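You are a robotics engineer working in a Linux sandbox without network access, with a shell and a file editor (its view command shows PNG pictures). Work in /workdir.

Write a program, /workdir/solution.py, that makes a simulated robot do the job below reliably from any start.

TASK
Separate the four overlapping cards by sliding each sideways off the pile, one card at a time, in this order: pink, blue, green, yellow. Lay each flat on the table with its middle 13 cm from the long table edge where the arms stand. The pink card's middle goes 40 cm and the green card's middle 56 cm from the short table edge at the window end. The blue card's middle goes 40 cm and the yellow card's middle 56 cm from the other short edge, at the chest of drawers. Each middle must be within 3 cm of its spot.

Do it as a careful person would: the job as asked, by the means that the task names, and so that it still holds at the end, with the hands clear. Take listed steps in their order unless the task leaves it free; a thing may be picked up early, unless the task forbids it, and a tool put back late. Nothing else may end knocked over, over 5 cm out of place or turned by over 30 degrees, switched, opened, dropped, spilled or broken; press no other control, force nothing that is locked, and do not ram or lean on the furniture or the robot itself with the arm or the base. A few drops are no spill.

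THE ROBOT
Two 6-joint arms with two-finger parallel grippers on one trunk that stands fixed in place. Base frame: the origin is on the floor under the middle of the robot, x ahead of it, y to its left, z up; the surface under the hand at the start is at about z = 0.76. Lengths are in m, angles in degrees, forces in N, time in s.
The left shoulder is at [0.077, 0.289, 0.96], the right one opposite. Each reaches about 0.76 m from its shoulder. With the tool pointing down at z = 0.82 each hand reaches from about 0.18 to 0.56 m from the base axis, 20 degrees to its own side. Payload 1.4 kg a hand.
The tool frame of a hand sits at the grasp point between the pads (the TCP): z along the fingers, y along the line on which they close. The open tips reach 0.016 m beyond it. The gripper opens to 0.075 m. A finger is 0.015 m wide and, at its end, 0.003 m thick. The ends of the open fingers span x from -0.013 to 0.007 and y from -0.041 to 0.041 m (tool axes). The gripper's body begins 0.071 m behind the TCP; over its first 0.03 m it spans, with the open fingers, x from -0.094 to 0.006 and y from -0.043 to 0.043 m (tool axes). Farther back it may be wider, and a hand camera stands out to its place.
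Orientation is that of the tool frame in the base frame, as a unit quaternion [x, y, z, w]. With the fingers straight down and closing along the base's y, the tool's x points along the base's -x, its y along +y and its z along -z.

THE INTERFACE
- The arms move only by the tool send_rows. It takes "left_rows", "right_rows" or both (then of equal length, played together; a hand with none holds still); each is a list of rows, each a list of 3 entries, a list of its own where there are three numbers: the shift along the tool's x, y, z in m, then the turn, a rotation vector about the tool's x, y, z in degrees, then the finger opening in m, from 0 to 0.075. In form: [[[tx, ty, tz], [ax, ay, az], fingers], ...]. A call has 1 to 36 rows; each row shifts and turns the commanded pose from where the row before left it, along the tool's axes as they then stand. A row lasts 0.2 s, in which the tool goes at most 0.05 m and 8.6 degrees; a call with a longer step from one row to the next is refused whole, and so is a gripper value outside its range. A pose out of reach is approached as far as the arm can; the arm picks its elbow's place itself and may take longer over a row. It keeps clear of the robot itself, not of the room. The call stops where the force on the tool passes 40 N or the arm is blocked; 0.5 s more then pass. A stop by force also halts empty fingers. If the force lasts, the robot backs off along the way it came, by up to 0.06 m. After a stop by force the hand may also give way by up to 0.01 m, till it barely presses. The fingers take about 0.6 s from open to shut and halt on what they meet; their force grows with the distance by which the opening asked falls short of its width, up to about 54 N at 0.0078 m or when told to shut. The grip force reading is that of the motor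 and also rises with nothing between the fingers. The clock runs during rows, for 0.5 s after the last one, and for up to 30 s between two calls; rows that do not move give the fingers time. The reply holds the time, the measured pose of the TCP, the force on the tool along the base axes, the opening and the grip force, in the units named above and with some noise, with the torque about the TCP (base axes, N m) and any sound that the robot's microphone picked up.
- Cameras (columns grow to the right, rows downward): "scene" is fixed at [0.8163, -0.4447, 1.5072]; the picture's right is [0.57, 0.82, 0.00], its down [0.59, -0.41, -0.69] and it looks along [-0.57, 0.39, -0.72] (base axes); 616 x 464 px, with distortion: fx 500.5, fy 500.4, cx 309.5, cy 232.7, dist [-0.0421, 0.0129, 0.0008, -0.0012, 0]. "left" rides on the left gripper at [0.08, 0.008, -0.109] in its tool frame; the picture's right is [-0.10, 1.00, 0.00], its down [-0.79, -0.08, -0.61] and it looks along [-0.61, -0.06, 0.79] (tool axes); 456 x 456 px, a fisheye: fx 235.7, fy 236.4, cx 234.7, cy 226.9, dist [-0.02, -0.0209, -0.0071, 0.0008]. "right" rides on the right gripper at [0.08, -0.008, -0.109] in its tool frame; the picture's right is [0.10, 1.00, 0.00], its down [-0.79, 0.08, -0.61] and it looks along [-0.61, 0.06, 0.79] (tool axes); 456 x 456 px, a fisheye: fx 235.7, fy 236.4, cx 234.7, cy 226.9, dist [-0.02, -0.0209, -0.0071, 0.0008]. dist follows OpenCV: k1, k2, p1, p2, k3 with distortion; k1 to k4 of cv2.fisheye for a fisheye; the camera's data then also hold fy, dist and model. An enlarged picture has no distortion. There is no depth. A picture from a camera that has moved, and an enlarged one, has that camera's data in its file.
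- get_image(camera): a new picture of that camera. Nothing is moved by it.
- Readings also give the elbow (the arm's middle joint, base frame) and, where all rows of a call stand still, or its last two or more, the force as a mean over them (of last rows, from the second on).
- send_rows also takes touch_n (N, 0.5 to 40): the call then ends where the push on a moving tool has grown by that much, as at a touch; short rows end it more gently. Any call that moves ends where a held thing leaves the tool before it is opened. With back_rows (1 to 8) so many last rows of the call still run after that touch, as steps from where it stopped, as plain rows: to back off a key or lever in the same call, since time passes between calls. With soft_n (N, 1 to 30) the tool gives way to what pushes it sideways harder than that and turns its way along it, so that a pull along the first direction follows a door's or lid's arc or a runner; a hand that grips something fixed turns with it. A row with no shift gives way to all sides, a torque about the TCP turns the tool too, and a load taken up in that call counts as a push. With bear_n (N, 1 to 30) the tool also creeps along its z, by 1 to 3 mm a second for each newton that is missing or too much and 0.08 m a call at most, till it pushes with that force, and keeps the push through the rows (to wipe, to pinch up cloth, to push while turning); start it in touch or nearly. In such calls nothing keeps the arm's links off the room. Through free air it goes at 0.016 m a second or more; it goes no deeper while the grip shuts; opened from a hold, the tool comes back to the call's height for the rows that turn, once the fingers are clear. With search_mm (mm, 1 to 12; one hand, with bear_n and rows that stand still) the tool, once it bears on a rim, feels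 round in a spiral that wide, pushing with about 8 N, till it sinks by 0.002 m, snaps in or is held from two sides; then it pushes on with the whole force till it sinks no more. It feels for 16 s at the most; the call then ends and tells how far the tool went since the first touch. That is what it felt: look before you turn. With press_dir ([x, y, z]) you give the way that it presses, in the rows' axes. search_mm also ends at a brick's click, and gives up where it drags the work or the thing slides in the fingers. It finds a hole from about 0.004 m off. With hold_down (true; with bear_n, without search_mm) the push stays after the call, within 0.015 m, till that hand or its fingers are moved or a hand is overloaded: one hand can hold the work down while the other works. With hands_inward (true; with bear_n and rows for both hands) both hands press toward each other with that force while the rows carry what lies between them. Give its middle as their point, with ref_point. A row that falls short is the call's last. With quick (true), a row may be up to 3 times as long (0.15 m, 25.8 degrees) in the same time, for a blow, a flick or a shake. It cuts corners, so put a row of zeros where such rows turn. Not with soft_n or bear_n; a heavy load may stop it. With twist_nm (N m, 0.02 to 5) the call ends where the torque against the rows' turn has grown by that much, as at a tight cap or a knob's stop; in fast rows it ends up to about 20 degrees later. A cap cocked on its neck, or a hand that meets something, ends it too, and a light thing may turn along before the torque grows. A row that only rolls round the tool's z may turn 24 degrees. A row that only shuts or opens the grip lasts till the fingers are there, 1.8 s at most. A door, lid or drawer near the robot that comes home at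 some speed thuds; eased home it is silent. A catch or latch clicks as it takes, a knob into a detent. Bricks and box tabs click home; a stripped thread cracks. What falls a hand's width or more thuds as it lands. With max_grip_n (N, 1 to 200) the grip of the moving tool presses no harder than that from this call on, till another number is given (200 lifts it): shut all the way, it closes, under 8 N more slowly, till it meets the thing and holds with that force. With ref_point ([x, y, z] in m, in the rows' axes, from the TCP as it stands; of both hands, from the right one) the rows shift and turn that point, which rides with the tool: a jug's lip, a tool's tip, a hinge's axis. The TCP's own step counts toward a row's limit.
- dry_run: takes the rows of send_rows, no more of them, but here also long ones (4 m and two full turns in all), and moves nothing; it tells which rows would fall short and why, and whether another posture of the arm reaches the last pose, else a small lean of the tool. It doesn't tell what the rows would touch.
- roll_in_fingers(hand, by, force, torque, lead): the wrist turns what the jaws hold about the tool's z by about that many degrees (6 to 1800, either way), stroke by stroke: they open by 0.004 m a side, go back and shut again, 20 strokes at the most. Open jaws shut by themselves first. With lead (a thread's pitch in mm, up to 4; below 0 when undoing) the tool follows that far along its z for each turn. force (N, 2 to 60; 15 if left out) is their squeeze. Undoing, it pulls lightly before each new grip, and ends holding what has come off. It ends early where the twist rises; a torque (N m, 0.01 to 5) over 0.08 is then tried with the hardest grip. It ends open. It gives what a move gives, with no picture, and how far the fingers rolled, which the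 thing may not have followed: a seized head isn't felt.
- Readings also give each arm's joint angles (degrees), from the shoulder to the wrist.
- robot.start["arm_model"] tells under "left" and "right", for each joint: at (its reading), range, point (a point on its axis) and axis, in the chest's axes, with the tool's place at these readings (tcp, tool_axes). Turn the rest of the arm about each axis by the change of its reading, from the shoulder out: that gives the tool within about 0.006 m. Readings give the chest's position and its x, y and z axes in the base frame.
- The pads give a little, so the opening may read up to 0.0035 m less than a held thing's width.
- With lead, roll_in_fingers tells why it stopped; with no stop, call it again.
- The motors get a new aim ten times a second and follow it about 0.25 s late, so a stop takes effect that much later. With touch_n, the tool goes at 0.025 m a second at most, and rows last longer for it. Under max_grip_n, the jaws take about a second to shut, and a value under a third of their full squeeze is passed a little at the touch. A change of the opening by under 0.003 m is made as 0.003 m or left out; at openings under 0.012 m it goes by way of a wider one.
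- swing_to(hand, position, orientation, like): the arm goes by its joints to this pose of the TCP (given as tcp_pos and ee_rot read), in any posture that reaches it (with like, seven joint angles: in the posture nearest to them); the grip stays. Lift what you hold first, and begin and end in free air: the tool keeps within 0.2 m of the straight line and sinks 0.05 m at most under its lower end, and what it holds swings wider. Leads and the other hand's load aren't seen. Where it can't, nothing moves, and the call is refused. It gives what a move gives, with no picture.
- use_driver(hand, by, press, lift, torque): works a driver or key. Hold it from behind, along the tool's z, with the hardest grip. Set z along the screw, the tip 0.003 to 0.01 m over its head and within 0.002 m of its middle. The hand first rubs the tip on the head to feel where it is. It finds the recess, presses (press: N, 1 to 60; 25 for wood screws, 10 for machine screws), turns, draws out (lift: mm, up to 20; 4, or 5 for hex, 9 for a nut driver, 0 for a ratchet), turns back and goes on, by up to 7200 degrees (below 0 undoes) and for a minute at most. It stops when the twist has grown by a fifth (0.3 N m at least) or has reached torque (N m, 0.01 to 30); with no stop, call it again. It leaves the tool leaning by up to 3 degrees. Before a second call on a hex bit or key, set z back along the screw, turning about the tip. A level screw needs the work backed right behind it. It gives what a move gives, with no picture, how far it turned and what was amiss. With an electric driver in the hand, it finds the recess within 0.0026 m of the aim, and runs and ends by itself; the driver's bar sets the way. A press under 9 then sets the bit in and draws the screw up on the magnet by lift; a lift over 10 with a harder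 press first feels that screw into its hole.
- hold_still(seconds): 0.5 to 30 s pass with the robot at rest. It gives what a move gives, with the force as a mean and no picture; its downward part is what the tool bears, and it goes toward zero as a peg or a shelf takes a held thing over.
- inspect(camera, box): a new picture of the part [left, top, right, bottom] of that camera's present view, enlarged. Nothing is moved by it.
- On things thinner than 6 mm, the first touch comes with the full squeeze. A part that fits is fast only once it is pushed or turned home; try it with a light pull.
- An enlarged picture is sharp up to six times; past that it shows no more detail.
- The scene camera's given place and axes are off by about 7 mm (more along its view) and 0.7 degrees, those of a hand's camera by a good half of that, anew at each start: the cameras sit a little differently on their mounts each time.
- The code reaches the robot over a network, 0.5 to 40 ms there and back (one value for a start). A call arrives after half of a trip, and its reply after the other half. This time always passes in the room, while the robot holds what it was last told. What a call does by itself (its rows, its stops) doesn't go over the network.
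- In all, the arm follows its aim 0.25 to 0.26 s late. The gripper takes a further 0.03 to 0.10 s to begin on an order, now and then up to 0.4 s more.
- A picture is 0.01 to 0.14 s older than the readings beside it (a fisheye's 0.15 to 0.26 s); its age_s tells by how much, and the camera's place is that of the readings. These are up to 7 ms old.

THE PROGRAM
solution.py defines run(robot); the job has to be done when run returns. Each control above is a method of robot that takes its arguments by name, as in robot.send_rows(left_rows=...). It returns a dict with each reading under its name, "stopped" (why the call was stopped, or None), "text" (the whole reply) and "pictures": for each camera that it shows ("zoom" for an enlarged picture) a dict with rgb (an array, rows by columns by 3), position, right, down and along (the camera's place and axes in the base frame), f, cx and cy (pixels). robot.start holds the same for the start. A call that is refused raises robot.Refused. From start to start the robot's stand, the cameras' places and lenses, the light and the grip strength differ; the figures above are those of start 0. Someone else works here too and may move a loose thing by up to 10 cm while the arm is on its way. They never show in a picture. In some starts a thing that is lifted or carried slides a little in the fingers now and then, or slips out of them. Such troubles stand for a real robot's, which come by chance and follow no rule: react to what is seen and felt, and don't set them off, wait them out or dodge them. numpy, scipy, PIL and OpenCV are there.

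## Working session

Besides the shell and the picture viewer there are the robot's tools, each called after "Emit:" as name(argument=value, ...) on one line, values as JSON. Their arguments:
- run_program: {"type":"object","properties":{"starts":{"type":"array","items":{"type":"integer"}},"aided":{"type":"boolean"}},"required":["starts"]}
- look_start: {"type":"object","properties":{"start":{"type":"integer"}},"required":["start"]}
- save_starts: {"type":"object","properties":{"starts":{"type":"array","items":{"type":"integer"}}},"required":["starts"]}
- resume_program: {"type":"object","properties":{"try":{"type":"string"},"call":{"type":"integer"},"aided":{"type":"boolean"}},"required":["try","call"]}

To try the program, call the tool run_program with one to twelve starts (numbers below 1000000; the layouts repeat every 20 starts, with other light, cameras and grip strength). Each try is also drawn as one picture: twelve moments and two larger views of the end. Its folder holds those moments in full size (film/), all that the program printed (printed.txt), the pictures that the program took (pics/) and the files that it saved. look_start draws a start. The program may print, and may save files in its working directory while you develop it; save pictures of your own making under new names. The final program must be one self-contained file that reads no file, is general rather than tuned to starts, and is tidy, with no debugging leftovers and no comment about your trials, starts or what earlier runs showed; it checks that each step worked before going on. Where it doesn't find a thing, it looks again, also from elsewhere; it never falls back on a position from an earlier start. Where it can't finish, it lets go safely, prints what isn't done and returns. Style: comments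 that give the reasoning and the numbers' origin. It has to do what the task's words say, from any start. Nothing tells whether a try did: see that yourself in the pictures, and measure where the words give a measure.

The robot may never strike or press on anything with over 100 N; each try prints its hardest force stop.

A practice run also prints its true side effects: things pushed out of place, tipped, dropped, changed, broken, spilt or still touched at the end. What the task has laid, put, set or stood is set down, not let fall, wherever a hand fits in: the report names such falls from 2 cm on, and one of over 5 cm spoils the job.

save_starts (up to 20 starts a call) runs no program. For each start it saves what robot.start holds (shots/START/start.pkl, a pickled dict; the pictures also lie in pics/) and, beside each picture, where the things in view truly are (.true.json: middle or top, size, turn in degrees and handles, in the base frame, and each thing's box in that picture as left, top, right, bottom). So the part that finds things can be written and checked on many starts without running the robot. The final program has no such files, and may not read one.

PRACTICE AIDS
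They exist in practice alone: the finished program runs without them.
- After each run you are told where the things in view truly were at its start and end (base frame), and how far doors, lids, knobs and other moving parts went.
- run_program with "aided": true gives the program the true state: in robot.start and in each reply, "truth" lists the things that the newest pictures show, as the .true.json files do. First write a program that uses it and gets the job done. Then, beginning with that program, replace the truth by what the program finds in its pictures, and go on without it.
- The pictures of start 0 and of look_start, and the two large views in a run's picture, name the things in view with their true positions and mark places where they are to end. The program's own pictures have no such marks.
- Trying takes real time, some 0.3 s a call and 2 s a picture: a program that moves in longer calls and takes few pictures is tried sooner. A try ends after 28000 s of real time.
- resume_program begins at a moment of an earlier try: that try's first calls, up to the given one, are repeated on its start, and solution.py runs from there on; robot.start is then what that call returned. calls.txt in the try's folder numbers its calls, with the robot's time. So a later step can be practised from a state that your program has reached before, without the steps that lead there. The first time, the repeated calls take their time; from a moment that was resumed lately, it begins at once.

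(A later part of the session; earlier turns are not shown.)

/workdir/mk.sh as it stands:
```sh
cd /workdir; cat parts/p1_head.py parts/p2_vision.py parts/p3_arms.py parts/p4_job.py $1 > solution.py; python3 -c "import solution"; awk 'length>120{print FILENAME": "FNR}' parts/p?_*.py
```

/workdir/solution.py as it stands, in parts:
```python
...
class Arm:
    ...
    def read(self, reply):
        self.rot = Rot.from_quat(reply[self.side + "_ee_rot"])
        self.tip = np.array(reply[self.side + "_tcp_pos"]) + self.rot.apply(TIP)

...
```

Emit:
run_program(starts=[49,51,52,53,54,55,56,57,58,59,60,61], aided=true)

```text
start 49: the program ran to its end; ended at 24 s after 13 calls; force stops 0; side effects: none; picture: runs/021_start49/film.png
truly, at the start (base frame, m): blank card middle [0.39, 0.23, 0.76], turned -90.0 degrees; front table strip top [0.395, 0.1, 0.76], turned -90.0 degrees; blank card middle [0.39, -0.025, 0.761], turned -90.0 degrees; blank card middle [0.41, 0.145, 0.761], turned -90.0 degrees; blank card middle [0.41, 0.06, 0.761], turned -90.0 degrees; label strip middle [0.542, -0.337, 0.76], its own corners [[0.545, -0.3, 0.761], [0.53, -0.372, 0.761], [0.539, -0.374, 0.761], [0.554, -0.302, 0.761]], 100% lying open; blending brush middle [0.675, -0.079, 0.772], turned 9.0 degrees; label strip middle [0.574, -0.352, 0.761], its own corners [[0.565, -0.318, 0.762], [0.574, -0.387, 0.762], [0.583, -0.386, 0.762], [0.574, -0.317, 0.762]], 100% lying open; blending brush middle [0.678, -0.144, 0.772], turned -1.0 degrees; blending brush middle [0.687, -0.11, 0.772], turned -5.0 degrees; blending brush middle [0.676, -0.173, 0.772], turned 1.0 degrees; label strip middle [0.602, -0.341, 0.761], its own corners [[0.603, -0.306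, 0.762], [0.592, -0.375, 0.763], [0.601, -0.376, 0.763], [0.612, -0.307, 0.762]], 100% lying open; blending brush middle [0.679, -0.203, 0.772], turned 5.0 degrees; blending brush middle [0.672, -0.229, 0.772], turned 4.0 degrees; blending brush middle [0.716, 0.376, 0.772], turned -11.0 degrees
truly, at the end (base frame, m): blank card middle [0.39, 0.23, 0.76], turned -90.0 degrees; front table strip top [0.395, 0.1, 0.76], turned -90.0 degrees; blank card middle [0.39, -0.025, 0.761], turned -90.0 degrees; blank card middle [0.41, 0.145, 0.761], turned -90.0 degrees; blank card middle [0.41, 0.06, 0.761], turned -90.0 degrees; label strip middle [0.542, -0.337, 0.76], its own corners [[0.545, -0.3, 0.761], [0.53, -0.372, 0.761], [0.539, -0.374, 0.761], [0.554, -0.302, 0.761]], 100% lying open; label strip middle [0.574, -0.352, 0.761], its own corners [[0.565, -0.318, 0.762], [0.574, -0.387, 0.762], [0.583, -0.386, 0.762], [0.574, -0.317, 0.762]], 100% lying open
lr lr / lr len 1559 err 4 3 4 3

start 51: the program ran to its end; ended at 26 s after 13 calls; force stops 0; side effects: none; picture: runs/021_start51/film.png
truly, at the start (base frame, m): blank card middle [0.44, 0.13, 0.76], turned -90.0 degrees; front table strip top [0.445, 0.0, 0.76], turned -90.0 degrees; blank card middle [0.44, -0.125, 0.761], turned -90.0 degrees; blank card middle [0.46, 0.045, 0.761], turned -90.0 degrees; blank card middle [0.46, -0.04, 0.761], turned -90.0 degrees; blending brush middle [0.766, 0.276, 0.772], turned -11.0 degrees; first lower clip tongue middle [0.804, 0.134, 0.776], turned to -0.0 degrees (shut 0.0, open 28.0)
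truly, at the end (base frame, m): blank card middle [0.44, 0.13, 0.76], turned -90.0 degrees; front table strip top [0.445, 0.0, 0.76], turned -90.0 degrees; blank card middle [0.44, -0.125, 0.761], turned -90.0 degrees; blank card middle [0.46, 0.045, 0.761], turned -90.0 degrees; blank card middle [0.46, -0.04, 0.761], turned -90.0 degrees
truly, parts that move: first lower clip tongue turns from 0 (shut) to 28 (open) degrees: -0 at the start, -0 to -0 on the way, -0 at the end
lr lr / lr len 1559 err 1 3 1 2

start 52: the program ran to its end; ended at 26 s after 13 calls; force stops 0; side effects: none; picture: runs/021_start52/film.png
truly, at the start (base frame, m): blank card middle [0.49, 0.13, 0.76], turned -90.0 degrees; front table strip top [0.495, 0.0, 0.76], turned -90.0 degrees; blank card middle [0.49, -0.125, 0.761], turned -90.0 degrees; blank card middle [0.51, 0.045, 0.761], turned -90.0 degrees; blank card middle [0.51, -0.04, 0.761], turned -90.0 degrees; label strip middle [0.642, -0.437, 0.76], its own corners [[0.645, -0.4, 0.761], [0.63, -0.472, 0.761], [0.639, -0.474, 0.761], [0.654, -0.402, 0.761]], 100% lying open
truly, at the end (base frame, m): blank card middle [0.49, 0.13, 0.76], turned -90.0 degrees; front table strip top [0.495, 0.0, 0.76], turned -90.0 degrees; blank card middle [0.49, -0.125, 0.761], turned -90.0 degrees; blank card middle [0.51, 0.045, 0.761], turned -90.0 degrees; blank card middle [0.51, -0.04, 0.761], turned -90.0 degrees
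lr lr / lr len 1559 err 5 1 5 2

start 53: the program ran to its end; ended at 30 s after 13 calls; force stops 0; side effects: none; picture: runs/021_start53/film.png
truly, at the start (base frame, m): blank card middle [0.49, 0.18, 0.76], turned -90.0 degrees; front table strip top [0.495, 0.05, 0.76], turned -90.0 degrees; blank card middle [0.49, -0.075, 0.761], turned -90.0 degrees; blank card middle [0.51, 0.095, 0.761], turned -90.0 degrees; blank card middle [0.51, 0.01, 0.761], turned -90.0 degrees; label strip middle [0.642, -0.387, 0.76], its own corners [[0.645, -0.351, 0.761], [0.63, -0.422, 0.761], [0.639, -0.424, 0.761], [0.654, -0.352, 0.761]], 100% lying open; label strip middle [0.674, -0.402, 0.761], its own corners [[0.665, -0.368, 0.762], [0.674, -0.437, 0.762], [0.683, -0.436, 0.762], [0.674, -0.367, 0.762]], 100% lying open; label strip middle [0.702, -0.391, 0.761], its own corners [[0.703, -0.356, 0.762], [0.692, -0.425, 0.763], [0.701, -0.426, 0.763], [0.712, -0.357, 0.762]], 100% lying open
truly, at the end (base frame, m): blank card middle [0.49, 0.18, 0.76], turned -90.0 degrees; front table strip top [0.495, 0.05, 0.76], turned -90.0 degrees; blank card middle [0.49, -0.075, 0.761], turned -90.0 degrees; blank card middle [0.51, 0.095, 0.761], turned -90.0 degrees; blank card middle [0.51, 0.01, 0.761], turned -90.0 degrees
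lr lr / lr len 1555 err 2 4 2 2

start 54: the program ran to its end; ended at 24 s after 13 calls; force stops 0; side effects: none; picture: runs/021_start54/film.png
truly, at the start (base frame, m): blank card middle [0.39, 0.18, 0.76], turned -90.0 degrees; front table strip top [0.395, 0.05, 0.76], turned -90.0 degrees; blank card middle [0.39, -0.075, 0.761], turned -90.0 degrees; blank card middle [0.41, 0.095, 0.761], turned -90.0 degrees; blank card middle [0.41, 0.01, 0.761], turned -90.0 degrees; first lower clip tongue middle [0.754, 0.184, 0.776], turned to -0.0 degrees (shut 0.0, open 28.0); second lower clip tongue middle [0.755, 0.144, 0.776], turned to -0.0 degrees (shut 0.0, open 28.0)
truly, at the end (base frame, m): blank card middle [0.39, 0.18, 0.76], turned -90.0 degrees; front table strip top [0.395, 0.05, 0.76], turned -90.0 degrees; blank card middle [0.39, -0.075, 0.761], turned -90.0 degrees; blank card middle [0.41, 0.095, 0.761], turned -90.0 degrees; blank card middle [0.41, 0.01, 0.761], turned -90.0 degrees; label strip middle [0.542, -0.387, 0.76], its own corners [[0.545, -0.35, 0.761], [0.53, -0.422, 0.761], [0.539, -0.424, 0.761], [0.554, -0.352, 0.761]], 100% lying open
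truly, parts that move: first lower clip tongue turns from 0 (shut) to 28 (open) degrees: -0 at the start, -0 to -0 on the way, -0 at the end; second lower clip tongue turns from 0 (shut) to 28 (open) degrees: -0 at the start, -0 to -0 on the way, -0 at the end
lr lr / lr len 1552 err 4 6 3 5

start 55: the program ran to its end; ended at 29 s after 13 calls; force stops 0; side effects: none; picture: runs/021_start55/film.png
truly, at the start (base frame, m): blank card middle [0.49, 0.08, 0.76], turned -90.0 degrees; front table strip top [0.495, -0.05, 0.76], turned -90.0 degrees; blank card middle [0.49, -0.175, 0.761], turned -90.0 degrees; blank card middle [0.51, -0.005, 0.761], turned -90.0 degrees; blank card middle [0.51, -0.09, 0.761], turned -90.0 degrees
truly, at the end (base frame, m): blank card middle [0.49, 0.08, 0.76], turned -90.0 degrees; front table strip top [0.495, -0.05, 0.76], turned -90.0 degrees; blank card middle [0.49, -0.175, 0.761], turned -90.0 degrees; blank card middle [0.51, -0.005, 0.761], turned -90.0 degrees; blank card middle [0.51, -0.09, 0.761], turned -90.0 degrees
lr lr / lr len 1557 err 2 1 2 1

start 56: the program ran to its end; ended at 29 s after 13 calls; force stops 0; side effects: none; picture: runs/021_start56/film.png
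truly, at the start (base frame, m): blank card middle [0.49, 0.18, 0.76], turned -90.0 degrees; front table strip top [0.495, 0.05, 0.76], turned -90.0 degrees; blank card middle [0.49, -0.075, 0.761], turned -90.0 degrees; blank card middle [0.51, 0.095, 0.761], turned -90.0 degrees; blank card middle [0.51, 0.01, 0.761], turned -90.0 degrees
truly, at the end (base frame, m): blank card middle [0.49, 0.18, 0.76], turned -90.0 degrees; front table strip top [0.495, 0.05, 0.76], turned -90.0 degrees; blank card middle [0.49, -0.075, 0.761], turned -90.0 degrees; blank card middle [0.51, 0.095, 0.761], turned -90.0 degrees; blank card middle [0.51, 0.01, 0.761], turned -90.0 degrees
lr lr / lr len 1554 err 7 1 6 0

start 57: the program ran to its end; ended at 30 s after 13 calls; force stops 0; side effects: none; picture: runs/021_start57/film.png
truly, at the start (base frame, m): blank card middle [0.39, 0.18, 0.76], turned -90.0 degrees; front table strip top [0.395, 0.05, 0.76], turned -90.0 degrees; blank card middle [0.39, -0.075, 0.761], turned -90.0 degrees; blank card middle [0.41, 0.095, 0.761], turned -90.0 degrees; blank card middle [0.41, 0.01, 0.761], turned -90.0 degrees; label strip middle [0.542, -0.387, 0.76], its own corners [[0.545, -0.35, 0.761], [0.53, -0.422, 0.761], [0.539, -0.424, 0.761], [0.554, -0.352, 0.761]], 100% lying open; blending brush middle [0.675, -0.129, 0.772], turned 9.0 degrees; label strip middle [0.574, -0.402, 0.761], its own corners [[0.565, -0.368, 0.762], [0.574, -0.437, 0.762], [0.583, -0.436, 0.762], [0.574, -0.367, 0.762]], 100% lying open; blending brush middle [0.678, -0.194, 0.772], turned -1.0 degrees; blending brush middle [0.687, -0.16, 0.772], turned -5.0 degrees; blending brush middle [0.676, -0.223, 0.772],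 turned 1.0 degrees
truly, at the end (base frame, m): blank card middle [0.39, 0.18, 0.76], turned -90.0 degrees; front table strip top [0.395, 0.05, 0.76], turned -90.0 degrees; blank card middle [0.39, -0.075, 0.761], turned -90.0 degrees; blank card middle [0.41, 0.095, 0.761], turned -90.0 degrees; blank card middle [0.41, 0.01, 0.761], turned -90.0 degrees; label strip middle [0.542, -0.387, 0.76], its own corners [[0.545, -0.35, 0.761], [0.53, -0.422, 0.761], [0.539, -0.424, 0.761], [0.554, -0.352, 0.761]], 100% lying open
lr lr / lr len 1555 err 3 2 3 1

start 58: the program ran to its end; ended at 30 s after 13 calls; force stops 0; side effects: none; picture: runs/021_start58/film.png
truly, at the start (base frame, m): blank card middle [0.49, 0.08, 0.76], turned -90.0 degrees; front table strip top [0.495, -0.05, 0.76], turned -90.0 degrees; blank card middle [0.49, -0.175, 0.761], turned -90.0 degrees; blank card middle [0.51, -0.005, 0.761], turned -90.0 degrees; blank card middle [0.51, -0.09, 0.761], turned -90.0 degrees
truly, at the end (base frame, m): blank card middle [0.49, 0.08, 0.76], turned -90.0 degrees; front table strip top [0.495, -0.05, 0.76], turned -90.0 degrees; blank card middle [0.49, -0.175, 0.761], turned -90.0 degrees; blank card middle [0.51, -0.005, 0.761], turned -90.0 degrees; blank card middle [0.51, -0.09, 0.761], turned -90.0 degrees
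lr lr / lr len 1558 err 2 1 2 1

start 59: the program ran to its end; ended at 38 s after 17 calls; force stops 0; side effects: none; picture: runs/021_start59/film.png
truly, at the start (base frame, m): blank card middle [0.49, 0.08, 0.76], turned -90.0 degrees; front table strip top [0.495, -0.05, 0.76], turned -90.0 degrees; blank card middle [0.49, -0.175, 0.761], turned -90.0 degrees; blank card middle [0.51, -0.005, 0.761], turned -90.0 degrees; blank card middle [0.51, -0.09, 0.761], turned -90.0 degrees
truly, at the end (base frame, m): blank card middle [0.49, 0.08, 0.76], turned -90.0 degrees; front table strip top [0.495, -0.05, 0.76], turned -90.0 degrees; blank card middle [0.49, -0.175, 0.761], turned -90.0 degrees; blank card middle [0.51, -0.005, 0.761], turned -90.0 degrees; blank card middle [0.51, -0.09, 0.761], turned -90.0 degrees
truly, parts that move: loose clip tongue turns from 0 (shut) to 28 (open) degrees: -0 at the start, -0 to -0 on the way, -0 at the end
lr lr lr / lr len 1558 err 3 2 2 1

start 60: the program ran to its end; ended at 25 s after 13 calls; force stops 0; side effects: none; picture: runs/021_start60/film.png
truly, at the start (base frame, m): blank card middle [0.39, 0.08, 0.76], turned -90.0 degrees; front table strip top [0.395, -0.05, 0.76], turned -90.0 degrees; blank card middle [0.39, -0.175, 0.761], turned -90.0 degrees; blank card middle [0.41, -0.005, 0.761], turned -90.0 degrees; blank card middle [0.41, -0.09, 0.761], turned -90.0 degrees; label strip middle [0.542, -0.487, 0.76], its own corners [[0.545, -0.45, 0.761], [0.53, -0.522, 0.761], [0.539, -0.524, 0.761], [0.554, -0.452, 0.761]], 100% lying open; blending brush middle [0.675, -0.229, 0.772], turned 9.0 degrees; label strip middle [0.574, -0.502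, 0.761], its own corners [[0.565, -0.468, 0.762], [0.574, -0.537, 0.762], [0.583, -0.536, 0.762], [0.574, -0.467, 0.762]], 100% lying open; blending brush middle [0.678, -0.294, 0.772], turned -1.0 degrees; blending brush middle [0.676, -0.323, 0.772], turned 1.0 degrees; blending brush middle [0.687, -0.26, 0.772], turned -5.0 degrees; label strip middle [0.602, -0.491, 0.761], its own corners [[0.603, -0.456, 0.762], [0.592, -0.525, 0.763], [0.601, -0.526, 0.763], [0.612, -0.457, 0.762]], 100% lying open; blending brush middle [0.679, -0.353, 0.772], turned 5.0 degrees; blank card middle [0.65, 0.465, 0.76], turned -86.0 degrees; blending brush middle [0.672, -0.379, 0.772], turned 4.0 degrees
truly, at the end (base frame, m): blank card middle [0.39, 0.08, 0.76], turned -90.0 degrees; front table strip top [0.395, -0.05, 0.76], turned -90.0 degrees; blank card middle [0.39, -0.175, 0.761], turned -90.0 degrees; blank card middle [0.41, -0.005, 0.761], turned -90.0 degrees; blank card middle [0.41, -0.09, 0.761], turned -90.0 degrees
lr lr / lr len 1563 err 1 4 1 5

start 61: the program ran to its end; ended at 25 s after 13 calls; force stops 0; side effects: none; picture: runs/021_start61/film.png
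truly, at the start (base frame, m): blank card middle [0.39, 0.23, 0.76], turned -90.0 degrees; front table strip top [0.395, 0.1, 0.76], turned -90.0 degrees; blank card middle [0.39, -0.025, 0.761], turned -90.0 degrees; blank card middle [0.41, 0.145, 0.761], turned -90.0 degrees; blank card middle [0.41, 0.06, 0.761], turned -90.0 degrees; label strip middle [0.542, -0.337, 0.76], its own corners [[0.545, -0.3, 0.761], [0.53, -0.372, 0.761], [0.539, -0.374, 0.761], [0.554, -0.302, 0.761]], 100% lying open; blending brush middle [0.675, -0.079, 0.772], turned 9.0 degrees
truly, at the end (base frame, m): blank card middle [0.39, 0.23, 0.76], turned -90.0 degrees; front table strip top [0.395, 0.1, 0.76], turned -90.0 degrees; blank card middle [0.39, -0.025, 0.761], turned -90.0 degrees; blank card middle [0.41, 0.145, 0.761], turned -90.0 degrees; blank card middle [0.41, 0.06, 0.761], turned -90.0 degrees; label strip middle [0.542, -0.337, 0.76], its own corners [[0.545, -0.3, 0.761], [0.53, -0.372, 0.761], [0.539, -0.374, 0.761], [0.554, -0.302, 0.761]], 100% lying open; label strip middle [0.574, -0.352, 0.761], its own corners [[0.565, -0.318, 0.762], [0.574, -0.387, 0.762], [0.583, -0.386, 0.762], [0.574, -0.317, 0.762]], 100% lying open
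lr lr / lr len 1553 err 6 3 6 2
```

```bash
cd /workdir && sh mk.sh && python3 sv.py runs/021_start59 4; for r in 22 25; do grep -v '^look' runs/018_start$r/dev.txt; echo; done
```

```text
 scene@[0.86 0.42]: long 715 0.372 left@[0.16 0.46]: long 295 0.359 left 144 0.752 right@[ 0.16 -0.46]: long 407 0.356 right 143 -0.810 -> [-0.002  0.355  0.723 -0.811]
 scene@[0.86 0.42]: long 715 0.372 left@[0.34 0.4 ]: long 496 0.364 left 185 0.745 right@[ 0.31 -0.49]: long 452 0.356 right 181 -0.820 -> [-0.004  0.362  0.724 -0.835]
 scene@[0.86 0.42]: long 716 0.372 left@[0.32 0.48]: long 477 0.362 left 191 0.746 right@[ 0.24 -0.59]: long 374 0.356 right 166 -0.818 -> [-0.004  0.36   0.729 -0.829]
 scene@[0.86 0.42]: long 713 0.372 left@[0.35 0.41]: long 479 0.365 left 187 0.745 right@[ 0.3  -0.51]: long 384 0.354 right 177 -0.820 -> [-0.004  0.361  0.726 -0.835]
  drag 2 50 F 6.5 cards p 2 46 -4°
  drag 5 204 F 6.5 cards p 5 203 1°
DISPLACE yellow -36 -25
  drag -36 -25 F 7.0 cards b -23 -27 14°|g -66 -31 14°|y -44 -28 14°
  drag 6 -50 F 6.5 cards b 3 -46 14°
  drag 24 -185 F 6.5 cards b 25 -181 10°
  drag 12 48 F 6.5 cards g 12 48 16°
DISPLACE green 34 67
  drag 34 67 F 7.0 cards g 36 68 17°
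  drag 4 88 F 6.5 cards g 1 89 19°
  drag 28 -153 F 6.5 cards y 22 -153 9°

DISPLACE blue 66 -30
  drag 66 -30 F 7.0 cards b 73 -39 -14°|y 85 -44 -12°
  drag 1 50 F 6.5 cards p -1 46 0°
  drag 3 204 F 6.5 cards p 1 203 5°
  drag -14 -48 F 6.5 cards b -14 -47 -18°
  drag -52 -170 F 6.5 cards b -57 -170 -20°
  drag -19 174 F 6.5 cards g -23 173 5°
  drag -97 -135 F 6.5 cards y -97 -136 -14°
```

View /workdir/v/a.png

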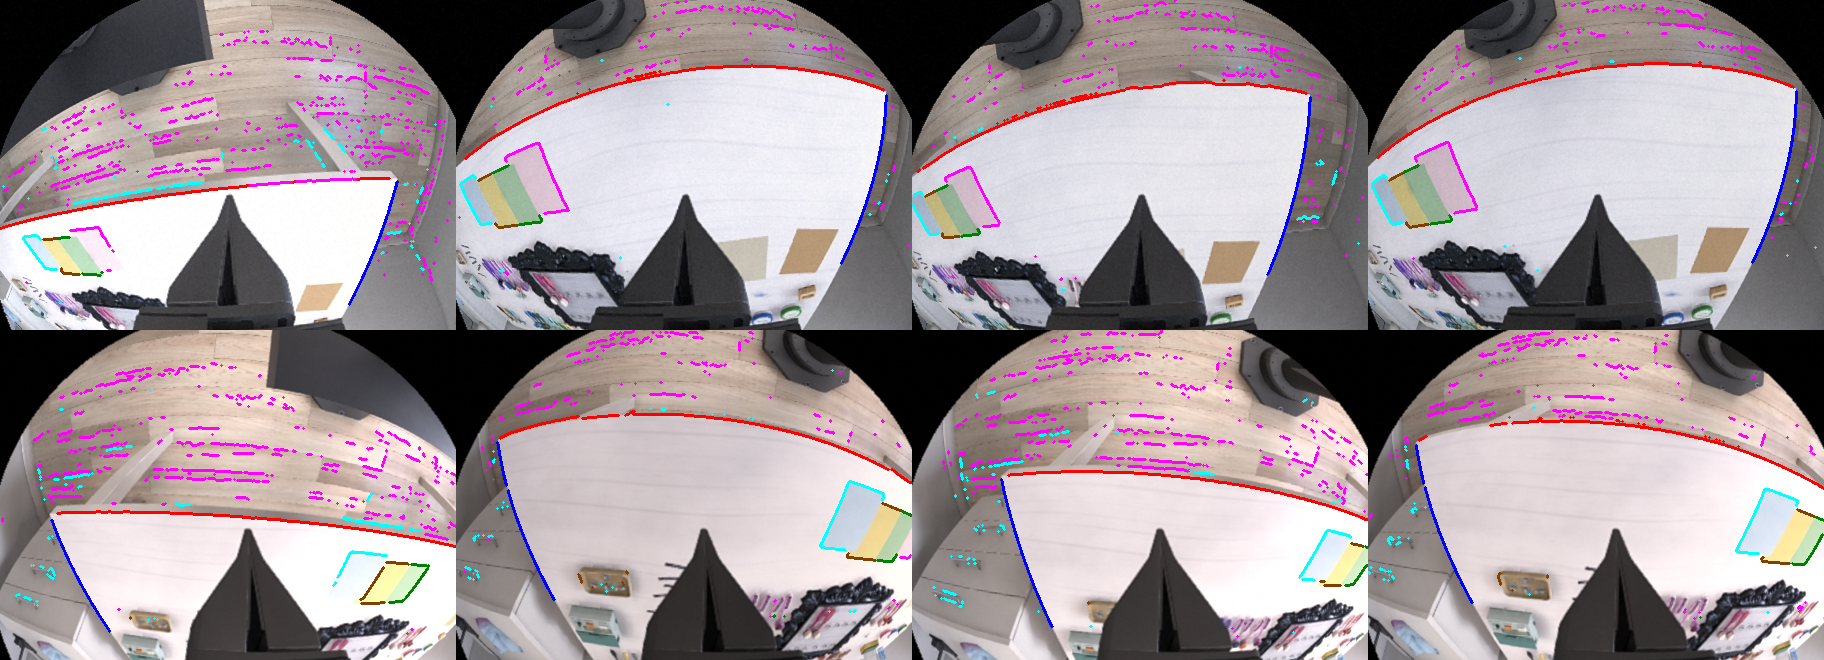

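```bash
cd /workdir && sh mk.sh && cp solution.py good_v2.py && grep -n -i "truth\|open(\|pickle\|imwrite\|debug\|start [0-9]" solution.py; python3 - <<'E'
import ast,re
src=open('solution.py').read(); t=ast.parse(src)
names=set()
for n in ast.walk(t):
    if isinstance(n,(ast.FunctionDef,ast.ClassDef)): names.add(n.name)
    if isinstance(n,ast.Name) and isinstance(n.ctx,ast.Store): names.add(n.id)
print("used once:",[n for n in names if len(re.findall(r'\b%s\b'%n,src))<2])
E
sed -n '/^class Job/,/def close_up/p' solution.py
```

```text
used once: ['run']
class Job:
    """What is known of the table, the cards and the cameras, and the steps that lay the cards out."""

    def __init__(self, robot):
        self.robot = robot
        self.arms = {side: Arm(robot, side) for side in SIGN}
        self.corrections = {camera: np.zeros(6) for camera in ("scene", *SIGN)}
        self.table, self.edges = None, {}  # as surveyed; and as last seen, to choose where to look from
        self.cards, self.ways = {}, {}  # by the last look: each card's pose and its way to its spot

    def take_views(self, sides):
        """New views from the scene camera and from these hands' cameras."""
        pictures = {camera: self.robot.get_image(camera=camera)["pictures"][camera] for camera in ("scene", *sides)}
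        return {camera: View(camera, pictures[camera], self.corrections[camera], self.table) for camera in pictures}

    def raise_hands(self, ahead, outward, height):
        """Raises each hand to where its camera sees the cards and its corner of the table, as far as that is known."""
        paths = {}
        for side, arm in self.arms.items():
            # The camera, 8 cm behind the fingers, is best right over the long edge: the top's front face is hidden.
            x = self.edges["long"] + 0.08 if "long" in self.edges else arm.base[0] + 0.19
            y = self.edges[side] - SIGN[side] * 0.33 if side in self.edges else arm.base[1] + SIGN[side] * 0.15
            paths[arm] = arm.line_to(*arm.look_out((x + ahead, y + SIGN[side] * outward), height), FAST)
        with suppress(Hindered):  # pictures from where the hands have got to may do as well
            follow(self.robot, paths)

    def survey(self):
        """Finds the table's long edge and both ends. Two sets of views from different places have to agree on them."""
        views, tables = {}, []
        for look in LOOKS_AT_TABLE:
            self.raise_hands(*look)
            new_views = self.take_views(SIGN)
            self.edges = rough_edges(new_views.values())
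            views.update({camera: view for camera, view in new_views.items() if camera in ("scene", *self.edges)})
            if len(views) < len(new_views):
                continue
            table, _ = measure(views.values(), np.r_[0, *rough_edges(views.values()).values()], GUESSED_TABLE_SLACK)
            self.edges = dict(zip(("long", *SIGN), table[1:]))
            if any(np.abs(table - earlier).max() < 0.02 for earlier in tables):
                self.table = table
                self.corrections = {camera: view.correction for camera, view in views.items()}
                return
            views, tables = {}, tables + [table]
        raise Failure("the table's edges weren't found")

    def look(self):
        """Measures all four cards, and their ways to their spots, against the table's edges in the same pictures."""
        self.ways = {}
        for look in LOOKS_AT_CARDS:
            self.raise_hands(*look)
            table, self.cards = measure(self.take_views(SIGN).values(), self.table, KNOWN_TABLE_SLACK)
            self.ways = {name: on_table(table, side, FROM_LONG_EDGE, distance) - self.cards[name][:2]
                         for name, (side, distance) in SPOTS.items() if name in self.cards}
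            if len(self.cards) == len(SPOTS):
                return
        raise Failure("not all cards were found")

    def close_up(self, name, arms):
```

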